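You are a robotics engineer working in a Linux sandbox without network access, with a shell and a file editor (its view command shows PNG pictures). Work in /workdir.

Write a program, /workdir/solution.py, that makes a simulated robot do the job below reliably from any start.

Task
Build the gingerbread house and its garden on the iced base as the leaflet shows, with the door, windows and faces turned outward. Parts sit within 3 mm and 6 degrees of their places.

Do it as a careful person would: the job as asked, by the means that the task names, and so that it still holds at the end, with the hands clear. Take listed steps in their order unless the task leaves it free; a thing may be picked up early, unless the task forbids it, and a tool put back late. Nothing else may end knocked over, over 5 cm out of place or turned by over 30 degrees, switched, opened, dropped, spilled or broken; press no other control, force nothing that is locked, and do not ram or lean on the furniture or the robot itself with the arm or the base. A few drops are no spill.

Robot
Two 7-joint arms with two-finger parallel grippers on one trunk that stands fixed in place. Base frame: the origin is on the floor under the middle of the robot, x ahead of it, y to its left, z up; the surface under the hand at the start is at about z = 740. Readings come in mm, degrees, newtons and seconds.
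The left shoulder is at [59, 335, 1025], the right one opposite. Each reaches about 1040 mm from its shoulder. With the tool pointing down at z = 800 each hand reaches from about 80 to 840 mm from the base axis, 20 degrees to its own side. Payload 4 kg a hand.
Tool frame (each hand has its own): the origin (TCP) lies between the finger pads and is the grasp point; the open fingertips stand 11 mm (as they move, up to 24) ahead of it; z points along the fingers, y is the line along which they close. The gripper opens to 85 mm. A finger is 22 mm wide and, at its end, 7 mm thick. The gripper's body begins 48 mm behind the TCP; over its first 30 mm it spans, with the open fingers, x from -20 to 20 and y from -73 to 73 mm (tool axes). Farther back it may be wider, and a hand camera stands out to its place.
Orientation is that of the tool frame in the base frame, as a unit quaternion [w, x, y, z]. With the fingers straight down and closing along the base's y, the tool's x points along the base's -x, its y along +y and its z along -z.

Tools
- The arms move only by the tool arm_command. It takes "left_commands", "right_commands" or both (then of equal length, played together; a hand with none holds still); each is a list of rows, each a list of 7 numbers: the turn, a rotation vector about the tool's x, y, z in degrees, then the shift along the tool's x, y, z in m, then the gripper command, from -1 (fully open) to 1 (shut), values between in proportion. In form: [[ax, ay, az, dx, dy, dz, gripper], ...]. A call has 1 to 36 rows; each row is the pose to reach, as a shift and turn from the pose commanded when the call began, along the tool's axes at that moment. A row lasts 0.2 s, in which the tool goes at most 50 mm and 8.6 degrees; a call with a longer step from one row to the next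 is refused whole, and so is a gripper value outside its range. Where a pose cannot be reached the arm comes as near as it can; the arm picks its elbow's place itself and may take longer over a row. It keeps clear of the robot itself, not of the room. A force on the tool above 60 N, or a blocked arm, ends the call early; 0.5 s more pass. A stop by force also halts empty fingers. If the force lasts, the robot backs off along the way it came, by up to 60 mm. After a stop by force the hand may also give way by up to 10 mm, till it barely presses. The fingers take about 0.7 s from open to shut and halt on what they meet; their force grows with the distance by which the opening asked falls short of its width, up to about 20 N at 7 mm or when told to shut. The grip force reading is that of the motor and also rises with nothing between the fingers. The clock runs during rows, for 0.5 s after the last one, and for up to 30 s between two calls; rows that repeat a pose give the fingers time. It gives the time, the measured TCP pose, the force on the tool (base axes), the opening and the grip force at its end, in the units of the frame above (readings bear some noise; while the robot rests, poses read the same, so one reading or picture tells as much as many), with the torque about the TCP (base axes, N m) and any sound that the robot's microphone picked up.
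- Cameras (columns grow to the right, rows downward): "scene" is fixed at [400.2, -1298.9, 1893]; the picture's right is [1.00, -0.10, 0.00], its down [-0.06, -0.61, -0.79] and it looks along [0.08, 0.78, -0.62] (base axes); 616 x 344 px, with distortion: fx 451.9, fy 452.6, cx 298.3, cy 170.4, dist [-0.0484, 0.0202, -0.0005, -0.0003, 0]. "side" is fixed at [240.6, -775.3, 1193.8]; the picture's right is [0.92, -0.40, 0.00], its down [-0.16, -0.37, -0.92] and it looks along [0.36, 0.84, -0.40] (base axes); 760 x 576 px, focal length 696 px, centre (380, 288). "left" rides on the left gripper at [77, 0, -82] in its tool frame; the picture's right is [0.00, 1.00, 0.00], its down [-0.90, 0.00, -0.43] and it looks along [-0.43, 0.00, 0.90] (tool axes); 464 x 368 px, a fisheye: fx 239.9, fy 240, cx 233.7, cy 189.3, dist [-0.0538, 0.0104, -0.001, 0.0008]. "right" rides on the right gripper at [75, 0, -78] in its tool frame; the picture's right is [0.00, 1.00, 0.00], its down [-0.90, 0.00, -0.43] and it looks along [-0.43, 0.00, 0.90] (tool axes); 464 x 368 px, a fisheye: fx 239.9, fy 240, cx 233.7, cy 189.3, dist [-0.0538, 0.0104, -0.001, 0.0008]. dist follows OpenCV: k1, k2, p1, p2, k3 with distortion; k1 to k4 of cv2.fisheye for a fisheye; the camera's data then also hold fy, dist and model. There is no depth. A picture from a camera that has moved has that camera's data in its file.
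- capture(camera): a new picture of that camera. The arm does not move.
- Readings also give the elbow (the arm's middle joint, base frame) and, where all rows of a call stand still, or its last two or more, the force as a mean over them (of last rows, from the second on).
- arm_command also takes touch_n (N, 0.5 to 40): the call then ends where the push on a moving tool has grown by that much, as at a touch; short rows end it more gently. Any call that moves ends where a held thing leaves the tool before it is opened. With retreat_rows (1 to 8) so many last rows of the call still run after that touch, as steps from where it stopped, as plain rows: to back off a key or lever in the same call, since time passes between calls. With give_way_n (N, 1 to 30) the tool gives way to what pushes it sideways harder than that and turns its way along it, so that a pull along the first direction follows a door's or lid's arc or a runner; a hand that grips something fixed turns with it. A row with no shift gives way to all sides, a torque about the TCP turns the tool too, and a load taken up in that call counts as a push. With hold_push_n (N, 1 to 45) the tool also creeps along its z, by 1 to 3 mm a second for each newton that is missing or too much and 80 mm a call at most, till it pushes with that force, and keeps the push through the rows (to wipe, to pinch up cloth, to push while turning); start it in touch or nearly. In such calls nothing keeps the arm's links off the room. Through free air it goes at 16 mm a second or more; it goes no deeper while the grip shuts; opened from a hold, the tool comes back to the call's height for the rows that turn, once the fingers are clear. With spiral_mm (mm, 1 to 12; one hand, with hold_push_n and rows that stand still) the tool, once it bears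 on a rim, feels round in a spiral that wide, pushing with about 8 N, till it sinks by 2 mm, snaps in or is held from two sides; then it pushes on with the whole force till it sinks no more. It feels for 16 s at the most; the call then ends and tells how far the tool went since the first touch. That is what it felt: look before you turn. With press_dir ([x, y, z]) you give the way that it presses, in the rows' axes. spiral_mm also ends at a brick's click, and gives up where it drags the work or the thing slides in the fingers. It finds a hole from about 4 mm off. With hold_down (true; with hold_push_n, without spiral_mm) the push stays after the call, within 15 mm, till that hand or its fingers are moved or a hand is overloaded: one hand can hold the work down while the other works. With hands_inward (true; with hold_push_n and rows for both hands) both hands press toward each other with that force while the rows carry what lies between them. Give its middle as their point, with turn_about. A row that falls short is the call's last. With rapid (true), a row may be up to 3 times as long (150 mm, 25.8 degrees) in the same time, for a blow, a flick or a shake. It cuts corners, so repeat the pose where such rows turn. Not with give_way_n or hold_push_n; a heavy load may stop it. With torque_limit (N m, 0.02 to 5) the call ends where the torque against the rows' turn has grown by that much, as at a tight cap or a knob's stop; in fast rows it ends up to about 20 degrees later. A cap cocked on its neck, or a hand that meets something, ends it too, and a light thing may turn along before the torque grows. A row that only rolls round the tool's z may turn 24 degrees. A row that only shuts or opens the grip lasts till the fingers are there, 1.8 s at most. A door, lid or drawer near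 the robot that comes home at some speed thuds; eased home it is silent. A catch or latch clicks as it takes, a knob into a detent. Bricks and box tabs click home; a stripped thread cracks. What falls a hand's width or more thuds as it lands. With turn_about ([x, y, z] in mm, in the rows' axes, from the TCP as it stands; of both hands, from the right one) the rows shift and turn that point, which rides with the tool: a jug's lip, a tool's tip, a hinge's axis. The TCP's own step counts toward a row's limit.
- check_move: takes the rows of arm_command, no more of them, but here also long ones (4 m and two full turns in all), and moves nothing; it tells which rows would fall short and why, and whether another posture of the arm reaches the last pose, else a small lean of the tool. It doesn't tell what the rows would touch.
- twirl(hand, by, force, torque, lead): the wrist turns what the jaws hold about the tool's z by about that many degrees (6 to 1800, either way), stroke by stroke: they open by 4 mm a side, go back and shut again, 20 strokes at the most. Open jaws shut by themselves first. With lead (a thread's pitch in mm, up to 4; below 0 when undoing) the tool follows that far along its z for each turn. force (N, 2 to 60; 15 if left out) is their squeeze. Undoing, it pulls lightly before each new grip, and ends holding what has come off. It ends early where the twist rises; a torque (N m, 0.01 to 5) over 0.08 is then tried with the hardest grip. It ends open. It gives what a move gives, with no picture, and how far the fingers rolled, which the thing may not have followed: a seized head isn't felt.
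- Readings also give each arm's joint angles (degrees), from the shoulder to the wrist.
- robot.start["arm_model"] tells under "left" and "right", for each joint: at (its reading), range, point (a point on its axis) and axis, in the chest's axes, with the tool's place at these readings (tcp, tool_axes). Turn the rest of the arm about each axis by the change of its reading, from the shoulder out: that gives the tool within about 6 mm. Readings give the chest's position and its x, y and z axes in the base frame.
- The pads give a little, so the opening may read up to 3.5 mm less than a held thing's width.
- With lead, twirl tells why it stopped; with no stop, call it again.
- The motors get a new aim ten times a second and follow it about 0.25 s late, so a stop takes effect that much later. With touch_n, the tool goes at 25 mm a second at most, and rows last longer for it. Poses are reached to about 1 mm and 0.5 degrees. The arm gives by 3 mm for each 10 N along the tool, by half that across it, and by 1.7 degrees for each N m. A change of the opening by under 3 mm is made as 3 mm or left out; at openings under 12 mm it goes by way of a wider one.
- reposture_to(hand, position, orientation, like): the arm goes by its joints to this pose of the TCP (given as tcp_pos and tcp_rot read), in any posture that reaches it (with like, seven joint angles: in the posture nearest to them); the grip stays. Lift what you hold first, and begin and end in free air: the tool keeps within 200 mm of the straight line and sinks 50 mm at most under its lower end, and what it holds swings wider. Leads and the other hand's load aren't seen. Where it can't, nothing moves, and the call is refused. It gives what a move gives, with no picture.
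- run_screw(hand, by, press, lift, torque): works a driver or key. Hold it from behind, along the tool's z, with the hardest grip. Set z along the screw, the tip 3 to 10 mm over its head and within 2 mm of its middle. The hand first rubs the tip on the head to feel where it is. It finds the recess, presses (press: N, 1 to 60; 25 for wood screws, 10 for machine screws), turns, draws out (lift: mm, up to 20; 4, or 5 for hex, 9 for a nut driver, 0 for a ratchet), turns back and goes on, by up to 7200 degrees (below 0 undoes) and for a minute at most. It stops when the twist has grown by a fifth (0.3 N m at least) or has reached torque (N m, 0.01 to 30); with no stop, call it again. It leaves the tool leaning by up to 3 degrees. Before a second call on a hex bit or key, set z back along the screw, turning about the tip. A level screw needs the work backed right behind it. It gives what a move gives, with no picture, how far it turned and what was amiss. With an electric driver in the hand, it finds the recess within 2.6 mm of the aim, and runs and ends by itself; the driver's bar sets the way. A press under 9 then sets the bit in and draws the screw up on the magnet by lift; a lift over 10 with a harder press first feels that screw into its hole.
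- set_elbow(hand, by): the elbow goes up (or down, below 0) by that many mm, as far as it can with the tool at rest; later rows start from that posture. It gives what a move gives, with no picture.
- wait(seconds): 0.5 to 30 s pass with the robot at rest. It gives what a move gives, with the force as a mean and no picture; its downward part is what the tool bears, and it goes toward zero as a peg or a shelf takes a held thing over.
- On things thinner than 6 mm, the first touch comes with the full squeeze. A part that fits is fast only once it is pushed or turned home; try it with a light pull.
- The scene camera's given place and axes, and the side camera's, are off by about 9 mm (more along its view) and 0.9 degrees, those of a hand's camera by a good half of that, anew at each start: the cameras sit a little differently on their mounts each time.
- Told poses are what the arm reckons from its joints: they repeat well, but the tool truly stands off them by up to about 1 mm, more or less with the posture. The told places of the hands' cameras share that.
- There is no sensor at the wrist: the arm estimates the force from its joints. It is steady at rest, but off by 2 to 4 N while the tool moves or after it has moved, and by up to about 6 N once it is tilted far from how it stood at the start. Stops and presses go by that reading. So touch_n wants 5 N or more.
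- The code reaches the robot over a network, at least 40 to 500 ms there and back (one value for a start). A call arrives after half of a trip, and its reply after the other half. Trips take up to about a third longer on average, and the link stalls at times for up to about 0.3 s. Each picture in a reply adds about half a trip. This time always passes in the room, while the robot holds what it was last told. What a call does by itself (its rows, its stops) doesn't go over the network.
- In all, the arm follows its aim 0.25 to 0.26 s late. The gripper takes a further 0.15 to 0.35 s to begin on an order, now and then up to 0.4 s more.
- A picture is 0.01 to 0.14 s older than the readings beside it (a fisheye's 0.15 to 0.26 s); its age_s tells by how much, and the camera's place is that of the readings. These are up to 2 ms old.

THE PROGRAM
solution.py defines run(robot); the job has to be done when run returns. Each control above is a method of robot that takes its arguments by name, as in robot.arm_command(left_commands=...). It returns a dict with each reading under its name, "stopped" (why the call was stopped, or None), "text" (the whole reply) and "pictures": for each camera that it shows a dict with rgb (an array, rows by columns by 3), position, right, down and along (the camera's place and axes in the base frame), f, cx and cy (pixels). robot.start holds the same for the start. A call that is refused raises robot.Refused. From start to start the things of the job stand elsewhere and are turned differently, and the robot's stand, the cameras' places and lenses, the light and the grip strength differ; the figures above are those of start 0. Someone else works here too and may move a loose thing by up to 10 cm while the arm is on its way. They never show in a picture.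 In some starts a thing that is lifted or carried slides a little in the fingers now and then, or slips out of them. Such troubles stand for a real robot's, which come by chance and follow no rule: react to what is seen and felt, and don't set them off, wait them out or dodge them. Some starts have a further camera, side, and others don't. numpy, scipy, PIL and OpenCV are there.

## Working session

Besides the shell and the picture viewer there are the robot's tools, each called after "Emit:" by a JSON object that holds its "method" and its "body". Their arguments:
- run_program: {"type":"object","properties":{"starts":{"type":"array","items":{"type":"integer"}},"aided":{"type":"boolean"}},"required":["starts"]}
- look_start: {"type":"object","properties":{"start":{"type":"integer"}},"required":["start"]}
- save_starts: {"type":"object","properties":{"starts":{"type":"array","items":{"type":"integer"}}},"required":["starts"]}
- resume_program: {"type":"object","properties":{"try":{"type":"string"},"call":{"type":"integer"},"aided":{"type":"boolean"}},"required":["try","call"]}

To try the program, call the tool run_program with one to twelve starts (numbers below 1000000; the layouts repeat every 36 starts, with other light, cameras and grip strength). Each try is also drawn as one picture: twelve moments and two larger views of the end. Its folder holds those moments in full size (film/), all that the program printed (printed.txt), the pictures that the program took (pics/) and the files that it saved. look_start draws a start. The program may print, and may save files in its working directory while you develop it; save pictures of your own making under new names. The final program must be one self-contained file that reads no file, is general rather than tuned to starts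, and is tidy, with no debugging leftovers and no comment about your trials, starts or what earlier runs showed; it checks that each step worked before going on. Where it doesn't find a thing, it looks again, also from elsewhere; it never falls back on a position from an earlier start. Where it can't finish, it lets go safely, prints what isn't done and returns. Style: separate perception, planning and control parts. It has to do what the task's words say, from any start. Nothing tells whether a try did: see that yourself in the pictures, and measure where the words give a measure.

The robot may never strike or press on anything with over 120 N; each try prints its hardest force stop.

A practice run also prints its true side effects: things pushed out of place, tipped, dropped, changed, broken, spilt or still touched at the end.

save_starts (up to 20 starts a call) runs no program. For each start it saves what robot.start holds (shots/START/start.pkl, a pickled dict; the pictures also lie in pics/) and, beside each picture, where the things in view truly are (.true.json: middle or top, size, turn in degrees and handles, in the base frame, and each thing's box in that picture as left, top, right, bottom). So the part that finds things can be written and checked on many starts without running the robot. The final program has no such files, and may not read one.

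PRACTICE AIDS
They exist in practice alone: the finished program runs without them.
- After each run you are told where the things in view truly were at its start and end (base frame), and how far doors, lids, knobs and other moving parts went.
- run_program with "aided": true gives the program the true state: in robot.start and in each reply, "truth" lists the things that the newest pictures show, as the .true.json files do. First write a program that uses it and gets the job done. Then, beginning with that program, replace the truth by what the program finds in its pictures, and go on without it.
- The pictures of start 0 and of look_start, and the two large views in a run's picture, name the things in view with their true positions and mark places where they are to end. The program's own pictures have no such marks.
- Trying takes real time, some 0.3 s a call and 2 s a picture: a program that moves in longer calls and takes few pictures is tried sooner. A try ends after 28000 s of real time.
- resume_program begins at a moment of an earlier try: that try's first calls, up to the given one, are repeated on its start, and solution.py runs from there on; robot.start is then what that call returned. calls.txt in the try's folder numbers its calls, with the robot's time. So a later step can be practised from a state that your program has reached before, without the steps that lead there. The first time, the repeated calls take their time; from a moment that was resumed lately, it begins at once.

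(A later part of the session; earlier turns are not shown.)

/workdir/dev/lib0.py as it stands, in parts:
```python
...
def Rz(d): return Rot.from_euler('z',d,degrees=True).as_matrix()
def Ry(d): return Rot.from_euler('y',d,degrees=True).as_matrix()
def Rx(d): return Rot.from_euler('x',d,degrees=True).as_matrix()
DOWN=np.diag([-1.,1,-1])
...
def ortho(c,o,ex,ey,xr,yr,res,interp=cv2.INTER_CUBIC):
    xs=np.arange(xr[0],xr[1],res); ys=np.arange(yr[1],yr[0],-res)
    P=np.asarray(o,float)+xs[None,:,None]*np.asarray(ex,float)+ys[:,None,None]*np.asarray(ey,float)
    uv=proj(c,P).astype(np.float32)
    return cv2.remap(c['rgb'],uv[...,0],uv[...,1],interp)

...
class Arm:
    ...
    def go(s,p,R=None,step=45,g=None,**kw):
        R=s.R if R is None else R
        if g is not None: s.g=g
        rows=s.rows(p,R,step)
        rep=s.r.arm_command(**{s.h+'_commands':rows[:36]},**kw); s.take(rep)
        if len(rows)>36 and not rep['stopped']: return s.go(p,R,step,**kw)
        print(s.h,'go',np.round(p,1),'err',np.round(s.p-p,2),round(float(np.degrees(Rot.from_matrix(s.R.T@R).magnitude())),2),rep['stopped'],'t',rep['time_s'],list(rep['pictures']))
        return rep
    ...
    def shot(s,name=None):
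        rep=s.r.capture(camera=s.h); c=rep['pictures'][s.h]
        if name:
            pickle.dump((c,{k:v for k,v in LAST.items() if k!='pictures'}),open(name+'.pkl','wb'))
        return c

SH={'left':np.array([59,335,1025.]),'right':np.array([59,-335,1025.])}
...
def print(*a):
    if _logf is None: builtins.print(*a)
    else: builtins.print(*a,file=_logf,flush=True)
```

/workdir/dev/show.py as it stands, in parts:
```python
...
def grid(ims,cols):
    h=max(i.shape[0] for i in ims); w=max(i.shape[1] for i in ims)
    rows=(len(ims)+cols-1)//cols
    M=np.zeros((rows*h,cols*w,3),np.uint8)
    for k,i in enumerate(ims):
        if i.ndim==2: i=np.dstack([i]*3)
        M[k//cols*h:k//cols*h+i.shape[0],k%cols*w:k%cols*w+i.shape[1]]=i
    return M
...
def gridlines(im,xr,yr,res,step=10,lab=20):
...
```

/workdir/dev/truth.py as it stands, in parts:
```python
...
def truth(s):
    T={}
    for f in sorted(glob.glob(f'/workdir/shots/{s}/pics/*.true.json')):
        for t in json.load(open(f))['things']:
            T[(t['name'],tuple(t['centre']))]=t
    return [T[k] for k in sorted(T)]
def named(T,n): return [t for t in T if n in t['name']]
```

View /workdir/v/a.png

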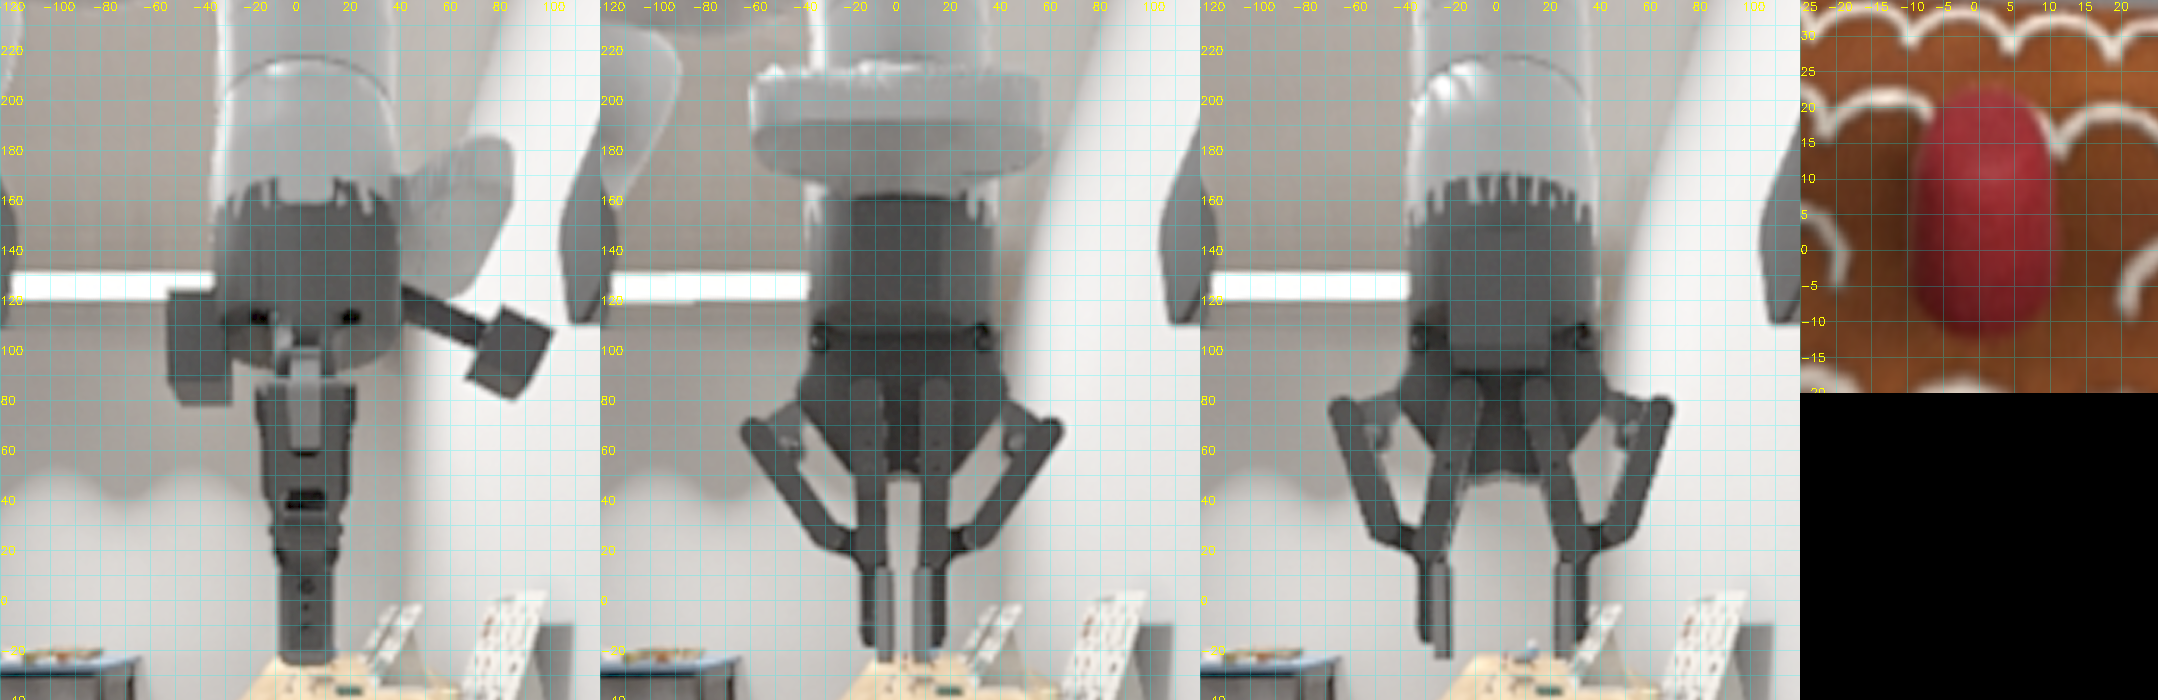

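```bash
cd /workdir; cat > dev/e7.py <<'EOF'
def tr(robot,*names):
    rep=robot.capture(camera='scene')
    for t in rep['truth']:
        if any(n in t['name'] for n in names): print('   T',t['name'],t['centre'],t['yaw'],t['tilt'],t['foot_top_z'])
def drag(robot,A,p,ztop,yaw,w,d,N,turn=0,names=()):
    R=Rz(yaw)@DOWN; tip=24 if w<30 else 19
    A.g=1-2*w/85
    A.travel([p[0],p[1],ztop+tip+90],R); A.go([p[0],p[1],ztop+tip+4],R)
    A.go(A.p+[0,0,-10],R,step=5,touch_n=6); print(A.rep['text'][:300])
    A.go(A.p,R,hold=4,hold_push_n=N)
    A.go(A.p+[d[0],d[1],0],Rz(turn)@R,step=6,hold_push_n=N); print(A.rep['text'][:300])
    A.go(A.p+[0,0,90]); tr(robot,*names)
def run(robot):
    L=Arm(robot,'left'); Rr=Arm(robot,'right')
    tr(robot,'gable','tree','base','roof','stick')
    drag(robot,L,[593,359],758,0,14,[-30,0],10,names=('gable','wall'))
    drag(robot,L,[593-30,359],758,0,14,[-30,0],20,names=('gable','wall'))
    L.travel([450,350,1050],DOWN)
    drag(robot,Rr,[600,-280],758,0,14,[-30,0],10,names=('tree','fence'))
    drag(robot,Rr,[498,71],756,0,60,[0,-35],7,names=('base',))
    drag(robot,Rr,[498,36],756,0,60,[0,-35],12,10,names=('base',))
    R=Rz(10)@DOWN
    for w in (20,19,18,16,0):
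        Rr.g=1-2*34/85
        Rr.travel([371,-225,830],R); Rr.go([371,-225,772],R,step=15); Rr.grip(w); print(Rr.rep['text'][:200])
        Rr.go([371,-225,830],R,step=15); Rr.go([371,-225,860],Rz(10)@Ry(40)@DOWN); tr(robot,'roof')
        Rr.go([371,-225,830],R); Rr.go([371,-225,772],R,step=15); Rr.grip(34); print('crash' in Rr.rep['text'])
    Rr.go([371,-225,900],R)
    R=Rz(-163+90)@DOWN
    L.g=1-2*24/85
    L.travel([700,87,900],R); L.go([751,87,800],R); L.go([751,87,765.5],R,step=12); L.grip(0); print(L.rep['text'][:200])
    L.go([730,87,850],R); L.shot('stick'); tr(robot,'stick'); L.go([751,87,766],R,step=15); L.grip(24); L.go([700,87,900],R)
EOF
cat dev/lib0.py dev/e7.py > solution.py
```

```text
(no output)
```

Emit:
{"method": "run_program", "body": {"starts": [3], "aided": true}}

```text
start 3: the program ran to its end; ended at 147 s after 95 calls; force stops 0; side effects: none; picture: runs/012_start3/film.png
truly, at the start (base frame, mm): iced gingerbread base middle [498.0, 71.0, 748.0], turned 169.0 degrees; gingerbread wall middle [609.0, 374.0, 783.0], turned -88.0 degrees; gingerbread wall middle [657.0, 376.0, 783.0], turned -88.0 degrees; gingerbread door gable middle [705.0, 377.0, 813.0], turned -88.0 degrees; gingerbread window gable middle [753.0, 379.0, 813.0], turned -88.0 degrees; gingerbread fence middle [618.0, -227.0, 770.0], turned -86.0 degrees; gingerbread fence middle [626.0, -331.0, 770.0], turned -86.0 degrees; gingerbread man middle [681.0, -204.0, 787.0], turned -86.0 degrees; snowman cookie middle [687.0, -279.0, 781.0], turned -86.0 degrees; forked tree cookie middle [747.0, -217.0, 790.0], turned -86.0 degrees; pointed tree cookie middle [756.0, -321.0, 794.0], turned -86.0 degrees; gingerbread roof middle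 [421.0, 347.0, 753.0], turned 5.0 degrees; candy cane middle [673.0, -360.0, 784.0], turned -86.0 degrees; gingerbread roof middle [371.0, -225.0, 753.0], turned 10.0 degrees; candy cane middle [713.0, -356.0, 784.0], turned -86.0 degrees; peppermint stick middle [751.0, 87.0, 745.0], turned -163.0 degrees
truly, at the end (base frame, mm): iced gingerbread base middle [498.0, 71.0, 748.0], turned 169.0 degrees; gingerbread wall middle [613.0, 375.0, 783.0], turned -88.0 degrees; gingerbread wall middle [657.0, 376.0, 783.0], turned -88.0 degrees; gingerbread door gable middle [705.0, 377.0, 813.0], turned -88.0 degrees; gingerbread window gable middle [753.0, 379.0, 813.0], turned -88.0 degrees; gingerbread fence middle [618.0, -227.0, 770.0], turned -86.0 degrees; gingerbread fence middle [626.0, -331.0, 770.0], turned -85.0 degrees; gingerbread man middle [681.0, -204.0, 787.0], turned -86.0 degrees; snowman cookie middle [687.0, -279.0, 781.0], turned -86.0 degrees; forked tree cookie middle [747.0, -217.0, 790.0], turned -86.0 degrees; pointed tree cookie middle [756.0, -321.0, 794.0], turned -86.0 degrees; gingerbread roof middle [421.0, 347.0, 753.0], turned 5.0 degrees; candy cane middle [673.0, -360.0, 784.0], turned -86.0 degrees; gingerbread roof middle [328.0, -311.0, 753.0], turned 8.0 degrees; candy cane middle [713.0, -357.0, 784.0], turned -86.0 degrees; peppermint stick middle [744.0, 86.0, 744.0], turned 17.0 degrees
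```

```bash
cd /workdir; cut -c1-190 runs/012_start3/log.txt | grep -v "^left_\|^right_\|^time" | sed 's/tw .*F/F/' | head -150
```

```text
   T iced gingerbread base [498.0, 71.0, 748.0] 169.0 0 [740.0, 756.0]
   T gingerbread door gable [705.0, 377.0, 813.0] -88.0 0 [746.0, 880.0]
   T gingerbread window gable [753.0, 379.0, 813.0] -88.0 0 [746.0, 880.0]
   T forked tree cookie [747.0, -217.0, 790.0] -86.0 0 [746.0, 834.0]
   T pointed tree cookie [756.0, -321.0, 794.0] -86.0 0 [746.0, 842.0]
   T gingerbread roof [421.0, 347.0, 753.0] 5.0 0 [740.0, 766.0]
   T gingerbread roof [371.0, -225.0, 753.0] 10.0 0 [740.0, 766.0]
   T peppermint stick [751.0, 87.0, 745.0] -163.0 0 [740.0, 750.0]
left travel [593. 359. 872.] err [0.2 0.2 0.2] 0.26 None t 2.8 F [-0.7, -1.9, -1.4] w 14.0
left go [593. 359. 786.] err [-0.1 -0.1  0.1] 0.28 None t 4.1 F [-1.1, -1.1, -1.2] w 14.0
left go [592.9 358.9 776.1] err [ 0.  -0.1  6.3] 0.28 stopped in row 3 (left hand): the force on the tool changed by as much as was asked; the commanded pose now lies on the row's line, as f
left go [592.9 358.8 782.4] err [ 0.  -0.1 -0.1] 0.49 None t 7.1 F [-5.3, -1.2, 9.4] w 14.0
left go [562.9 358.7 782.3] err [ 0.1  0.6 -9.4] 0.34 None t 8.9 F [-1.0, 0.7, -1.6] w 14.0
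left go [563.  359.3 862.9] err [ 0.9 -0.7  0.4] 0.0 None t 10.1 F [-1.5, -1.1, -0.6] w 14.0
   T gingerbread wall [613.0, 375.0, 783.0] -88.0 8 [746.0, 820.0]
   T gingerbread wall [657.0, 376.0, 783.0] -88.0 0 [746.0, 820.0]
   T gingerbread door gable [705.0, 377.0, 813.0] -88.0 0 [746.0, 880.0]
   T gingerbread window gable [753.0, 379.0, 813.0] -88.0 0 [746.0, 880.0]
left travel [563. 359. 872.] err [-0.3  0.4 -0.1] 0.65 None t 11.4 F [-1.5, -1.9, -0.9] w 14.0
left go [563. 359. 786.] err [-0.2 -0.5 -0.4] 0.41 None t 12.7 F [-1.6, -0.4, -2.0] w 14.0
left go [562.8 358.5 775.6] err [0.5 0.3 0.1] 0.34 None t 13.9 F [-0.8, -0.5, -1.0] w 14.0
left go [563.3 358.8 775.7] err [  0.1  -0.1 -11.4] 0.36 None t 15.6 F [-7.5, 0.2, 19.7] w 14.0
left go [533.4 358.7 764.3] err [14.2 -0.6  0.5] 2.09 None t 17.6 F [12.6, -1.4, 19.9] w 14.0
left go [547.6 358.1 854.8] err [-11.3   0.5 -15.7] 1.96 None t 19.1 F [-0.9, -1.5, -1.3] w 14.0
   T gingerbread wall [613.0, 375.0, 783.0] -88.0 8 [746.0, 820.0]
   T gingerbread wall [657.0, 376.0, 783.0] -88.0 0 [746.0, 820.0]
   T gingerbread door gable [705.0, 377.0, 813.0] -88.0 0 [746.0, 880.0]
   T gingerbread window gable [753.0, 379.0, 813.0] -88.0 0 [746.0, 880.0]
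left travel [ 450.  350. 1050.] err [ 0.2 -0.3  0. ] 0.38 None t 21.3 F [-1.0, -3.1, -1.1] w 14.0
right travel [ 600. -280.  872.] err [ 0.1 -0.3 -1. ] 0.16 None t 23.6 F [0.5, -2.7, 1.2] w 14.0
right go [ 600. -280.  786.] err [-0.2 -0.2  0.8] 0.2 None t 24.8 F [0.1, -3.5, 2.5] w 14.0
right go [ 599.8 -280.2  776.8] err [0.  0.4 5.6] 0.16 stopped in row 4 (right hand): the force on the tool changed by as much as was asked; the commanded pose now lies on the row's line, as
right go [ 599.8 -279.8  782.4] err [ 0.2 -0.1 -0.1] 0.11 None t 27.9 F [-4.6, -3.4, 10.2] w 14.0
right go [ 570.  -279.9  782.3] err [ 0.1 -0.7 -6.2] 0.34 None t 29.7 F [-0.4, -2.6, -1.1] w 14.0
right go [ 570.1 -280.6  866.1] err [0.6 1.1 0.2] 0.0 None t 31.0 F [0.5, -2.4, -0.2] w 14.0
   T gingerbread fence [618.0, -227.0, 770.0] -86.0 0 [746.0, 793.0]
   T gingerbread fence [626.0, -331.0, 770.0] -85.0 0 [746.0, 793.0]
   T forked tree cookie [747.0, -217.0, 790.0] -86.0 0 [746.0, 834.0]
   T pointed tree cookie [756.0, -321.0, 794.0] -86.0 0 [746.0, 842.0]
right travel [498.  71. 865.] err [-0.4 -1.2 -1.8] 0.34 None t 34.4 F [-0.1, -0.2, 0.8] w 60.4
right go [498.  71. 779.] err [0.2 1.1 0.3] 0.2 None t 36.4 F [-0.9, -2.5, -0.2] w 60.4
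right go [498.2  72.1 769.3] err [0.  0.6 5.6] 0.16 stopped in row 4 (right hand): the force on the tool changed by as much as was asked; the commanded pose now lies on the row's line, as fa
right go [498.2  72.7 774.9] err [ 0.   0.2 -0.2] 0.16 None t 39.5 F [-1.9, -2.5, 6.7] w 60.8
right go [498.2  37.9 774.7] err [0.1 2.9 0.3] 0.58 None t 41.6 F [-1.7, 2.7, 6.7] w 59.2
right go [498.3  40.8 865. ] err [ 0.  -1.9 -4.6] 0.57 None t 43.2 F [-2.6, -4.3, -1.5] w 61.2
   T iced gingerbread base [498.0, 71.0, 748.0] 169.0 0 [740.0, 756.0]
right travel [498.  36. 865.] err [-0.1 -0.1 -0.2] 0.28 None t 44.5 F [-0.4, -2.4, 0.8] w 61.2
right go [498.  36. 779.] err [ 0.5 -0.5 -0.2] 0.16 None t 45.7 F [-0.8, -3.2, -0.4] w 61.2
right go [498.5  35.5 768.8] err [ 0.3 -0.2  5.9] 0.16 stopped in row 3 (right hand): the force on the tool changed by as much as was asked; the commanded pose now lies on the row's line, as
right go [498.8  35.3 774.7] err [0.8 1.1 0.4] 0.46 None t 49.2 F [-0.8, -4.5, 13.4] w 59.2
right go [499.6   1.4 775.1] err [ 1.3  6.1 -0.8] 1.06 None t 51.3 F [1.5, 4.9, 14.0] w 60.4
right go [500.9   7.5 864.3] err [-1.7 -5.5 -8.5] 1.11 None t 53.2 F [-0.5, -4.0, -0.3] w 61.2
   T iced gingerbread base [498.0, 71.0, 748.0] 169.0 0 [740.0, 756.0]
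right travel [ 371. -225.  830.] err [-0.5  0.3  0.8] 0.33 None t 55.5 F [-0.3, -1.5, -0.1] w 34.0
right go [ 371. -225.  772.] err [-0.6 -0.2 -0.7] 0.59 None t 57.1 F [-0.2, -1.4, 1.1] w 34.0
right grip 20 20.0 0.0 58.6
right go [ 371. -225.  830.] err [ 0.5  0.4 -0.2] 0.1 None t 60.2 F [-2.1, -2.4, 0.4] w 20.0
right go [ 371. -225.  860.] err [-0.3  0.4  0.6] 0.46 None t 62.3 F [0.3, 0.0, -0.1] w 20.0
   T gingerbread roof [421.0, 347.0, 753.0] 5.0 0 [740.0, 766.0]
   T gingerbread roof [328.0, -311.0, 753.0] 8.0 0 [740.0, 766.0]
right go [ 371. -225.  830.] err [ 0.3 -0.2 -0.7] 0.35 None t 64.3 F [-1.6, -3.4, -0.1] w 20.0
right go [ 371. -225.  772.] err [-0.7  0.   0.5] 0.4 None t 66.0 F [-1.0, -3.6, 1.4] w 20.0
right grip 34 34.0 0.1 67.4
False
right travel [ 371. -225.  830.] err [ 0.6 -0.5  0.3] 0.23 None t 68.7 F [-0.1, -4.0, 0.0] w 34.0
right go [ 371. -225.  772.] err [-0.4 -0.1 -0.7] 0.43 None t 70.3 F [-0.5, -3.1, 0.8] w 34.0
right grip 19 19.2 0.1 71.8
right go [ 371. -225.  830.] err [0.1 0.6 0.4] 0.26 None t 73.4 F [0.3, -1.5, 0.4] w 19.2
right go [ 371. -225.  860.] err [ 0.7 -0.5  0.2] 0.39 None t 75.3 F [-0.5, 0.0, 0.1] w 19.2
   T gingerbread roof [421.0, 347.0, 753.0] 5.0 0 [740.0, 766.0]
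   T gingerbread roof [328.0, -311.0, 753.0] 8.0 0 [740.0, 766.0]
right go [ 371. -225.  830.] err [-0.4  0.8 -0.2] 0.17 None t 77.5 F [0.7, -2.6, -0.2] w 19.2
right go [ 371. -225.  772.] err [ 0.2 -0.3 -0.6] 0.42 None t 79.2 F [-1.5, -2.4, 0.3] w 19.2
right grip 34 34.0 0.1 80.7
False
right travel [ 371. -225.  830.] err [-0.1  0.2  0.2] 0.21 None t 81.9 F [0.8, -2.7, 0.7] w 34.0
right go [ 371. -225.  772.] err [-0.1 -0.6  0.1] 0.21 None t 83.5 F [0.1, -0.4, 0.3] w 34.0
right grip 18 18.0 0.0 85.0
right go [ 371. -225.  830.] err [ 0.4 -0.1 -0.7] 0.21 None t 86.6 F [0.3, -1.8, 1.1] w 18.0
right go [ 371. -225.  860.] err [0.1 0.3 0. ] 0.52 None t 88.7 F [-0.2, 0.9, 1.3] w 18.0
   T gingerbread roof [421.0, 347.0, 753.0] 5.0 0 [740.0, 766.0]
   T gingerbread roof [328.0, -311.0, 753.0] 8.0 0 [740.0, 766.0]
right go [ 371. -225.  830.] err [0.2 0.1 0.5] 0.35 None t 90.9 F [0.0, -2.3, 0.4] w 18.0
right go [ 371. -225.  772.] err [-0.2 -0.1 -0.2] 0.33 None t 92.6 F [0.1, -1.5, -0.5] w 18.0
right grip 34 34.0 0.0 94.0
False
right travel [ 371. -225.  830.] err [-0.7 -0.3 -0.4] 0.35 None t 95.3 F [-1.6, -2.4, 0.2] w 34.0
right go [ 371. -225.  772.] err [0.  0.3 0.4] 0.1 None t 96.9 F [0.3, -4.0, 0.7] w 34.0
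right grip 16 15.9 0.1 98.4
right go [ 371. -225.  830.] err [0.8 0.4 0. ] 0.1 None t 100.0 F [-0.1, -2.4, 0.0] w 15.9
right go [ 371. -225.  860.] err [ 0.3 -0.3  0. ] 0.26 None t 102.1 F [0.7, 0.5, 0.7] w 15.9
   T gingerbread roof [421.0, 347.0, 753.0] 5.0 0 [740.0, 766.0]
   T gingerbread roof [328.0, -311.0, 753.0] 8.0 0 [740.0, 766.0]
right go [ 371. -225.  830.] err [-0.6  0.4  0.4] 0.29 None t 104.3 F [1.3, -4.5, 0.6] w 15.9
right go [ 371. -225.  772.] err [ 0.  -0.5 -0.7] 0.33 None t 106.0 F [-0.3, -1.8, -1.2] w 15.9
right grip 34 34.0 0.0 107.4
False
right travel [ 371. -225.  830.] err [ 0.5 -0.4  0.1] 0.37 None t 108.7 F [-0.5, -2.3, 1.4] w 34.0
right go [ 371. -225.  772.] err [-0.5  0.2 -0.3] 0.65 None t 110.3 F [-1.8, -3.1, 2.0] w 34.0
right grip 0 0.0 22.6 112.0
right go [ 371. -225.  830.] err [ 0.5 -0.3  0. ] 0.26 None t 113.6 F [-1.1, -1.6, 0.6] w 0.0
right go [ 371. -225.  860.] err [-0.3  0.   0.5] 0.17 None t 115.6 F [-1.4, -1.4, 0.8] w 0.0
   T gingerbread roof [421.0, 347.0, 753.0] 5.0 0 [740.0, 766.0]
   T gingerbread roof [328.0, -311.0, 753.0] 8.0 0 [740.0, 766.0]
right go [ 371. -225.  830.] err [ 0.8 -0.2 -0.5] 0.27 None t 117.9 F [-0.7, -1.7, 1.7] w 0.0
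right go [ 371. -225.  772.] err [-0.9  0.8 -0.4] 0.38 None t 119.5 F [-1.3, -1.9, 2.1] w 0.0
right grip 34 34.0 0.1 121.2
False
right go [ 371. -225.  900.] err [ 0.1 -1.1  0.1] 0.27 None t 122.6 F [-0.5, -3.7, 1.8] w 34.0
left travel [700.  87. 900.] err [-0.7  0.7  0.5] 0.41 None t 133.9 F [-1.3, -2.2, -1.4] w 24.0
left go [751.  87. 800.] err [-1.6  0.  -0.2] 0.31 None t 136.5 F [0.0, -0.8, -1.2] w 24.0
left go [751.   87.  765.5] err [ 0.6 -0.6 -0.1] 0.42 None t 138.0 F [-0.9, -0.8, -2.0] w 24.0
left grip 0 7.6 28.6 139.8
left go [730.  87. 850.] err [ 0.6 -0.9  1.1] 0.4 None t 141.3 F [-1.4, -1.1, -0.9] w 7.6
   T peppermint stick [730.0, 87.0, 830.0] -163.0 2 [824.0, 836.0]
left go [751.  87. 766.] err [ 0.5  0.8 -0.5] 0.42 None t 143.8 F [0.3, -2.5, -0.8] w 7.6
left grip 24 24.4 0.1 145.5
left go [700.  87. 900.] err [ 0.5 -0.8  0.1] 0.36 None t 147.3 F [0.2, -1.4, -2.0] w 24.4
```

```bash
cd /workdir; cat > /tmp/t.py <<'EOF'
from dev.show import *
from dev.truth import *
def dist(t,sh,zg,lean,tilt):
    R=Rz(t['yaw'])@Rx(lean); o=np.array([*t['centre'][:2],752.])
    p=o+R@[0,0,zg+6]; w=p+R@Ry(tilt)@[0,0,309.5]
    return np.linalg.norm(w-sh)
for s in range(36):
    T=truth(s); out=f'{s:2d}'
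    for n,h,zg in [('window','left',112),('door','left',112),('forked','right',66),('pointed','right',76)]:
        t=named(T,n)[0]
        a=dist(t,SH[h],zg,0,0); b=dist(t,SH[h],zg,6,0)
        c=min((dist(t,SH[h],zg,6,k),k) for k in range(-35,36,5))
        d=min((dist(t,SH[h],zg,0,k),k) for k in range(-35,36,5))
        out+=f' | {n[:4]} {a:.0f} {b:.0f} {d[0]:.0f} {c[0]:.0f}({c[1]:3d})'+('*' if c[0]>728 else ' ')
    b=named(T,'base')[0]
    print(out,b['centre'][:2],b['yaw'])
EOF
python /tmp/t.py
```

```text
 0 | wind 714 670 714 670( -5)  | door 668 624 667 624( -5)  | fork 714 676 685 650( 35)  | poin 696 656 690 651( 15)  [510.0, 38.0] 178.0
 1 | wind 733 689 722 681(-20)  | door 686 643 674 634(-25)  | fork 683 644 683 644( -5)  | poin 695 655 680 643(-25)  [532.0, -42.0] 15.0
 2 | wind 724 681 698 659( 35)  | door 679 636 651 612( 35)  | fork 725 687 690 656( 35)  | poin 705 665 695 656( 20)  [534.0, 51.0] 10.0
 3 | wind 712 668 712 668(  5)  | door 666 622 665 621(  5)  | fork 706 667 701 663( 15)  | poin 707 667 706 666(-10)  [498.0, 71.0] 169.0
 4 | wind 758 714 755 712(-10)  | door 711 667 708 665(-10)  | fork 737 697 736 697( -5)  | poin 746 706 732 695(-25)  [507.0, 30.0] -178.0
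 5 | wind 739 695 719 680( 30)  | door 692 649 671 632( 30)  | fork 754 715 733 698( 30)  | poin 742 701 739 699( 10)  [569.0, -1.0] 4.0
 6 | wind 761 717 761 717(  5)  | door 714 670 714 670(  5)  | fork 762 723 741 706( 30)  | poin 749 709 747 707( 10)  [646.0, 99.0] -91.0
 7 | wind 719 675 719 675( -5)  | door 672 628 672 628( -5)  | fork 743 703 729 692( 25)  | poin 735 695 735 694(  5)  [456.0, -13.0] 27.0
 8 | wind 727 683 727 683(  0)  | door 680 636 680 636(  0)  | fork 707 667 702 664( 15)  | poin 706 666 705 664(-10)  [562.0, 20.0] -3.0
 9 | wind 722 678 722 678(  5)  | door 675 631 675 631(  5)  | fork 723 683 720 681(-10)  | poin 740 700 715 680(-30)  [489.0, 54.0] 161.0
10 | wind 711 667 711 667( -5)  | door 664 620 664 620( -5)  | fork 711 678 632 600( 35)  | poin 666 629 611 577( 35)  [525.0, 106.0] -6.0
11 | wind 801 757 800 756( -5)* | door 754 710 753 709( -5)  | fork 734 697 683 649( 35)  | poin 704 665 678 642( 30)  [625.0, -12.0] -87.0
12 | wind 702 658 695 653( 15)  | door 655 612 648 606( 15)  | fork 712 673 708 669( 15)  | poin 712 672 711 671(-10)  [554.0, 72.0] -99.0
13 | wind 727 683 727 683(  0)  | door 680 636 680 636(  0)  | fork 720 680 716 677( 10)  | poin 720 679 718 677(-10)  [523.0, 41.0] 179.0
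14 | wind 762 718 762 718(  0)  | door 716 672 716 672(  5)  | fork 739 699 736 697(-10)  | poin 754 715 731 696(-30)  [448.0, 12.0] 98.0
15 | wind 705 661 704 660(  5)  | door 658 615 657 614(  5)  | fork 723 684 706 671( 25)  | poin 713 673 713 672(  5)  [533.0, 75.0] 4.0
16 | wind 731 687 730 686( 10)  | door 684 640 683 639( 10)  | fork 711 671 702 665( 20)  | poin 706 666 706 666( -5)  [553.0, 46.0] 19.0
17 | wind 724 680 723 679(  5)  | door 677 633 676 632(  5)  | fork 724 685 715 678(-20)  | poin 746 706 712 677(-35)  [455.0, 25.0] 167.0
18 | wind 764 720 762 719( 10)  | door 717 673 715 672( 10)  | fork 755 716 720 685( 35)  | poin 735 694 723 685( 20)  [620.0, 22.0] -95.0
19 | wind 672 629 664 622( 20)  | door 626 583 617 575( 20)  | fork 759 720 742 706( 25)  | poin 748 708 748 707(  5)  [441.0, 45.0] 16.0
20 | wind 728 684 725 682(-10)  | door 681 637 678 635(-10)  | fork 716 677 709 671( 15)  | poin 713 673 713 672( -5)  [469.0, 29.0] -176.0
21 | wind 747 703 746 702(  5)  | door 700 656 699 656(  5)  | fork 756 716 751 712( 15)  | poin 754 714 753 713( -5)  [499.0, -2.0] 6.0
22 | wind 722 678 721 677( -5)  | door 676 632 675 631( -5)  | fork 715 675 715 675(  0)  | poin 724 684 713 675(-20)  [482.0, -42.0] -179.0
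23 | wind 763 720 728 689( 35)  | door 717 675 680 641( 35)  | fork 783 746 738 704( 35)  | poin 757 717 735 700( 30)  [692.0, 139.0] -92.0
24 | wind 747 703 747 703( -5)  | door 700 656 700 656( -5)  | fork 673 633 672 633( -5)  | poin 686 647 668 632(-25)  [479.0, 15.0] -160.0
25 | wind 772 729 739 701( 35)  | door 727 684 692 653( 35)  | fork 782 744 755 721( 35)  | poin 767 726 761 722( 15)  [546.0, 195.0] 1.0
26 | wind 724 680 724 680(  0)  | door 677 633 677 633(  0)  | fork 700 661 693 655( 15)  | poin 696 656 696 655( -5)  [537.0, 58.0] 160.0
27 | wind 778 734 774 731( 15)* | door 731 687 726 684( 15)  | fork 702 664 673 639(-35)  | poin 737 699 681 647(-35)  [575.0, 85.0] -166.0
28 | wind 769 725 759 718(-20)  | door 722 678 712 671(-20)  | fork 761 722 760 721(  5)  | poin 766 725 760 721(-15)  [613.0, -79.0] 5.0
29 | wind 676 632 655 616(-30)  | door 630 587 608 569(-30)  | fork 670 631 655 619(-25)  | poin 698 660 656 621(-35)  [563.0, 38.0] -20.0
30 | wind 709 666 698 657( 20)  | door 664 621 652 611( 25)  | fork 771 732 744 710( 35)  | poin 756 715 750 711( 15)  [593.0, 35.0] 4.0
31 | wind 754 710 754 710(  0)  | door 707 663 707 663(  0)  | fork 744 705 734 696( 20)  | poin 738 698 738 698(  0)  [571.0, -6.0] 151.0
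32 | wind 748 705 727 688( 30)  | door 702 659 679 640( 30)  | fork 716 676 715 676( -5)  | poin 730 690 713 676(-25)  [567.0, 43.0] -11.0
33 | wind 731 687 731 687(  0)  | door 684 640 684 640(  0)  | fork 711 673 690 655( 30)  | poin 698 658 696 656( 10)  [552.0, 47.0] -176.0
34 | wind 704 662 674 635( 35)  | door 658 616 626 587( 35)  | fork 733 694 714 679( 25)  | poin 721 680 719 679( 10)  [450.0, 48.0] 13.0
35 | wind 702 659 692 651(-20)  | door 656 613 645 604(-20)  | fork 741 702 740 701(  5)  | poin 746 706 741 702(-15)  [536.0, 31.0] 176.0
```

```bash
cd /workdir; cat > dev/e8.py <<'EOF'
def tr(robot,*names):
    rep=robot.capture(camera='scene'); o=[]
    for t in rep['truth']:
        if any(n in t['name'] for n in names): print('   T',t['name'],t['centre'],t['yaw'],t['tilt'],t['foot_top_z']); o.append(t)
    return o
def push(robot,A,p,yaw,w,ds,names=()):
    R=Rz(yaw)@DOWN; tip=24 if w<30 else 13
    A.g=1-2*w/85; d=Rz(yaw)[:,0]
    A.travel([p[0],p[1],744+tip+100],R); A.go([p[0],p[1],744+tip],R,step=30)
    for k in ds: A.go(A.p+k*d,R,step=5,touch_n=18); print('crash' in A.rep['text'])
    A.go(A.p-8*d*np.sign(ds[0])); A.go(A.p+[0,0,100]); tr(robot,*names)
def run(robot):
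    L=Arm(robot,'left'); Rr=Arm(robot,'right')
    push(robot,L,[568,358],2,85,[10,10],('gable',))
    L.travel([450,350,1050],DOWN)
    push(robot,Rr,[498+128*math.cos(math.radians(79)),71+128*math.sin(math.radians(79))],79,85,[-15,-55],('base',))
    Rr.g=1-2*34/85
    Rr.travel([371,-225,870],Rz(10)@DOWN)
    for w in (19,17.5,16,0):
        t=[t for t in tr(robot,'roof') if t['centre'][1]<0][0]; p=np.array([*t['centre'][:2],0]); R=Rz(t['yaw'])@DOWN
        Rr.go(p+[0,0,800],R); Rr.go(p+[0,0,772],R,step=15); Rr.grip(w); print(Rr.rep['text'][:200])
        if w==19: Rr.shot('knob0')
        Rr.go(p+[0,0,860],Rz(t['yaw'])@Ry(30)@DOWN); tr(robot,'roof')
        if w==17.5: Rr.shot('knob1')
        Rr.go(p+[0,0,800],R); Rr.go(p+[0,0,772],R,step=15); Rr.grip(34); print('crash' in Rr.rep['text'])
    Rr.go(p+[0,0,850],R)
EOF
cat dev/lib0.py dev/e8.py > solution.py
```

```text
(no output)
```

Emit:
{"method": "run_program", "body": {"starts": [3], "aided": true}}

```text
start 3: the program ran to its end; ended at 88 s after 59 calls; force stops 1, the hardest at 155 N; side effects: gb roof1 broken; picture: runs/013_start3/film.png
truly, at the start (base frame, mm): iced gingerbread base middle [498.0, 71.0, 748.0], turned 169.0 degrees; gingerbread wall middle [609.0, 374.0, 783.0], turned -88.0 degrees; gingerbread wall middle [657.0, 376.0, 783.0], turned -88.0 degrees; gingerbread door gable middle [705.0, 377.0, 813.0], turned -88.0 degrees; gingerbread window gable middle [753.0, 379.0, 813.0], turned -88.0 degrees; gingerbread fence middle [618.0, -227.0, 770.0], turned -86.0 degrees; gingerbread fence middle [626.0, -331.0, 770.0], turned -86.0 degrees; gingerbread man middle [681.0, -204.0, 787.0], turned -86.0 degrees; snowman cookie middle [687.0, -279.0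, 781.0], turned -86.0 degrees; forked tree cookie middle [747.0, -217.0, 790.0], turned -86.0 degrees; pointed tree cookie middle [756.0, -321.0, 794.0], turned -86.0 degrees; gingerbread roof middle [421.0, 347.0, 753.0], turned 5.0 degrees; candy cane middle [673.0, -360.0, 784.0], turned -86.0 degrees; gingerbread roof middle [371.0, -225.0, 753.0], turned 10.0 degrees; candy cane middle [713.0, -356.0, 784.0], turned -86.0 degrees; peppermint stick middle [751.0, 87.0, 745.0], turned -163.0 degrees
truly, at the end (base frame, mm): iced gingerbread base middle [486.0, 13.0, 748.0], turned 169.0 degrees; gingerbread wall middle [619.0, 375.0, 783.0], turned -88.0 degrees; gingerbread wall middle [667.0, 377.0, 783.0], turned -88.0 degrees; gingerbread door gable middle [715.0, 378.0, 813.0], turned -88.0 degrees; gingerbread window gable middle [763.0, 380.0, 813.0], turned -88.0 degrees; gingerbread fence middle [618.0, -227.0, 770.0], turned -86.0 degrees; gingerbread fence middle [626.0, -331.0, 770.0], turned -86.0 degrees; gingerbread man middle [681.0, -204.0, 787.0], turned -86.0 degrees; snowman cookie middle [687.0, -279.0, 781.0], turned -86.0 degrees; forked tree cookie middle [747.0, -217.0, 790.0], turned -86.0 degrees; pointed tree cookie middle [756.0, -321.0, 794.0], turned -86.0 degrees; gingerbread roof middle [421.0, 347.0, 753.0], turned 5.0 degrees; candy cane middle [673.0, -360.0, 784.0], turned -86.0 degrees; gingerbread roof middle [-7956.0, 15847.0, -59987.0], turned 10.0 degrees; candy cane middle [713.0, -356.0, 784.0], turned -86.0 degrees; peppermint stick middle [751.0, 87.0, 745.0], turned -163.0 degrees
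```

```bash
cd /workdir; cut -c1-290 runs/013_start3/log.txt | grep -v "^left_\|^right_\|^time" | sed 's/tw .*F/F/; s/stopped in row.*as much as was asked.* t / TOUCH t /' | head -150
```

```text
left travel [568. 358. 857.] err [ 0.2 -0.3 -0.3] 0.28 None t 2.5 F [-0.4, -0.4, -2.0] w 85.2
left go [568. 358. 757.] err [-0.3 -0.2  0.3] 0.29 None t 4.1 F [-1.1, -1.2, -1.2] w 85.2
left go [577.7 358.1 757.3] err [-1.5  0.4 -0.2] 0.26 None t 5.6 F [-5.0, -0.4, -0.6] w 85.2
False
left go [586.2 358.8 757.1] err [-0.7  0.7 -0.2] 0.05 None t 7.0 F [-4.7, -1.7, -1.8] w 85.2
False
left go [577.5 359.2 756.9] err [ 2.6 -0.1  0.3] 0.49 None t 8.1 F [-1.3, -1.1, -0.7] w 85.2
left go [580.1 359.1 857.2] err [0.5 0.  0.6] 0.36 None t 9.5 F [-1.7, -0.8, -0.9] w 85.2
   T gingerbread door gable [715.0, 378.0, 813.0] -88.0 0 [746.0, 880.0]
   T gingerbread window gable [763.0, 380.0, 813.0] -88.0 0 [746.0, 880.0]
left travel [ 450.  350. 1050.] err [-0.7  0.4 -0.1] 0.34 None t 11.8 F [0.3, -1.0, -2.4] w 85.2
right travel [522.4 196.6 857. ] err [-0.1 -0.1  0. ] 0.3 None t 23.5 F [0.7, -1.4, 1.7] w 85.2
right go [522.4 196.6 757. ] err [ 0.5  0.1 -0.1] 0.33 None t 25.1 F [-0.2, -2.9, 0.8] w 85.2
right go [520.  182.  756.9] err [-0.7  2.4  1.6] 0.51 None t 26.5 F [0.0, -0.3, -0.9] w 85.2
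False
right go [508.8 130.4 758.5] err [0.1 1.1 1.4] 0.2 None t 29.8 F [1.4, 1.8, 0.3] w 85.2
False
right go [510.4 139.4 759.9] err [-0.  -3.6 -1.8] 0.42 None t 30.9 F [-0.2, -1.8, 1.7] w 85.2
right go [510.4 135.8 858.1] err [0.2 0.6 0.2] 0.32 None t 32.3 F [0.3, -2.2, 0.1] w 85.2
   T iced gingerbread base [486.0, 13.0, 748.0] 169.0 0 [740.0, 756.0]
right travel [ 371. -225.  870.] err [ 0.2 -0.2  0.1] 0.26 None t 43.5 F [-1.2, -3.4, -0.3] w 34.4
   T gingerbread roof [421.0, 347.0, 753.0] 5.0 0 [740.0, 766.0]
   T gingerbread roof [371.0, -225.0, 753.0] 10.0 0 [740.0, 766.0]
right go [ 371. -225.  800.] err [-1.   0.5  0.1] 0.34 None t 45.0 F [-0.6, -3.4, 2.9] w 34.4
right go [ 371. -225.  772.] err [ 0.2 -0.5 -0.7] 0.26 None t 46.2 F [-0.7, -3.2, 0.6] w 34.4
right grip 19 20.4 3.3 48.2
right go [ 371. -225.  860.] err [0.6 0.3 0.3] 0.4 None t 50.1 F [-0.8, 0.4, -0.1] w 20.4
   T gingerbread roof [421.0, 347.0, 753.0] 5.0 0 [740.0, 766.0]
   T gingerbread roof [362.0, -226.0, 845.0] 9.0 30 [807.0, 882.0]
right go [ 371. -225.  800.] err [-0.6 -0.3  0. ] 0.51 None t 52.0 F [0.2, -2.6, 1.6] w 20.4
right go [ 371. -225.  772.] err [ 0.7  0.  -0.3] 0.33 None t 53.2 F [-0.1, -1.0, -1.0] w 20.4
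right grip 34 34.0 0.0 54.9
False
   T gingerbread roof [421.0, 347.0, 753.0] 5.0 0 [740.0, 766.0]
   T gingerbread roof [372.0, -224.0, 753.0] 9.0 0 [740.0, 766.0]
right go [ 372. -224.  800.] err [-1.1 -0.3  0.1] 0.33 None t 56.2 F [-0.2, -2.6, -0.1] w 34.0
right go [ 372. -224.  772.] err [0.2 0.2 0.3] 0.23 None t 57.4 F [-1.0, -2.4, 1.8] w 34.0
right grip 17.5 20.0 6.9 59.0
l
right go [ 372. -224.  860.] err [ 0.5  0.  -0.2] 0.24 None t 60.7 F [-0.9, -0.9, -1.0] w 20.0
   T gingerbread roof [421.0, 347.0, 753.0] 5.0 0 [740.0, 766.0]
   T gingerbread roof [363.0, -226.0, 843.0] 10.0 30 [806.0, 880.0]
right go [ 372. -224.  800.] err [-0.8  0.   0.3] 0.48 None t 62.8 F [0.8, -3.7, -0.8] w 20.0
right go [ 372. -224.  772.] err [0.4 0.1 0.4] 0.24 None t 64.1 F [1.2, -3.0, -0.3] w 20.0
right grip 34 33.5 0.0 65.6
False
   T gingerbread roof [421.0, 347.0, 753.0] 5.0 0 [740.0, 766.0]
   T gingerbread roof [372.0, -223.0, 753.0] 9.0 0 [740.0, 766.0]
right go [ 372. -223.  800.] err [-0.2 -0.2  0. ] 0.46 None t 67.0 F [-1.3, -2.5, -1.2] w 33.5
right go [ 372. -223.  772.] err [ 0.2 -0.1  0.3] 0.42 None t 68.2 F [0.6, -2.8, 1.5] w 33.5
right grip 16 20.0 13.7 69.6
right go [ 372. -223.  860.] err [-0.1  0.3 -0.5] 0.32 None t 71.3 F [-0.5, -2.7, -1.1] w 20.0
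   T gingerbread roof [421.0, 347.0, 753.0] 5.0 0 [740.0, 766.0]
   T gingerbread roof [363.0, -224.0, 843.0] 10.0 30 [805.0, 880.0]
right go [ 372. -223.  800.] err [0.  0.4 0.4] 0.41 None t 73.3 F [-0.8, -1.9, -0.3] w 20.0
right go [ 372. -223.  772.] err [-0.7  0.2  0.2] 0.31 None t 74.6 F [0.5, -1.7, -1.1] w 20.0
right grip 34 34.4 0.0 76.0
False
   T gingerbread roof [421.0, 347.0, 753.0] 5.0 0 [740.0, 766.0]
   T gingerbread roof [372.0, -222.0, 753.0] 10.0 0 [740.0, 766.0]
right go [ 372. -222.  800.] err [-0.9 -0.2 -0.9] 0.26 None t 77.2 F [-0.4, -2.0, 0.3] w 34.4
right go [ 372. -222.  772.] err [-0.2  0.1  0.2] 0.12 None t 78.5 F [-1.2, -2.5, 2.2] w 34.4
right grip 0 24.0 29.0 79.9
l
right go [ 372. -222.  860.] err [-0.3  0.  -1.3] 0.73 None t 81.7 F [-0.4, 0.2, -0.4] w 23.6
   T gingerbread roof [421.0, 347.0, 753.0] 5.0 0 [740.0, 766.0]
   T gingerbread roof [-7956.0, 15847.0, -59987.0] 10.0 0 [-60000.0, -59974.0]
right go [ 372. -222.  800.] err [-0.4 -0.5  3.1] 0.37 None t 83.6 F [-1.6, -2.8, 9.0] w 23.6
right go [ 372. -222.  772.] err [2.3 1.1 3.4] 0.47 None t 85.0 F [-0.8, -3.9, 18.9] w 23.6
right grip 34 34.4 0.0 87.0
False
right go [ 372. -222.  850.] err [-0.2  0.1 -6.6] 0.41 None t 88.2 F [-1.9, -4.1, 1.0] w 34.4
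```

```bash
cd /workdir; cat > /tmp/t.py <<'EOF'
from dev.show import *
from dev.truth import *
for s in range(36):
    T=truth(s); k=named(T,'stick'); b=named(T,'base')[0]
    if k:
        k=k[0]; c=np.array(k['centre'])
        if c[2]<760: print(s,k['centre'],k['yaw'],k['tilt'],k['foot_top_z'],[int(np.linalg.norm(c+[0,0,330]-SH[h])) for h in SH],'base',b['centre'],b['yaw'],b['tilt'],b['foot_top_z'])
        else: print(s,'on base',(Rz(-b['yaw'])@(c-b['centre'])).round(),k['tilt'],end='; ')
    else: print(s,'hidden',b['centre'],b['yaw'],b['tilt'],b['foot_top_z'])
ims=[]
for s in [1,6,11,23,25,28]:
    st=pickle.load(open(f'shots/{s}/start.pkl','rb'))
    for k in ['left','right']:
        yr=(-250,650) if k=='left' else (-650,250)
        im=ortho(st['pictures'][k],[0,0,740],[0,-1,0],[1,0,0],(-yr[1],-yr[0]),(150,1000),2)
        im=gridlines(im,(-yr[1],-yr[0]),(150,1000),2,100,100); cv2.putText(im,str(s),(30,40),0,.7,(255,255,0),2)
        ims.append(im)
sv('a',grid(ims,4))
EOF
python /tmp/t.py
```

```text
0 hidden [510.0, 38.0, 755.0] 178.0 4 [740.0, 770.0]
1 [826.0, 267.0, 745.0] 23.0 0 [740.0, 750.0] [771, 976] base [532.0, -42.0, 748.0] 15.0 0 [740.0, 756.0]Traceback (most recent call last):
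  File "/tmp/t.py", line 8, in <module>
    else: print(s,'on base',(Rz(-b['yaw'])@(c-b['centre'])).round(),k['tilt'],end='; ')
          ~~~~~^^^^^^^^^^^^^^^^^^^^^^^^^^^^^^^^^^^^^^^^^^^^^^^^^^^^^^^^^^^^^^^^^^^^^^^^
TypeError: print() got an unexpected keyword argument 'end'
```

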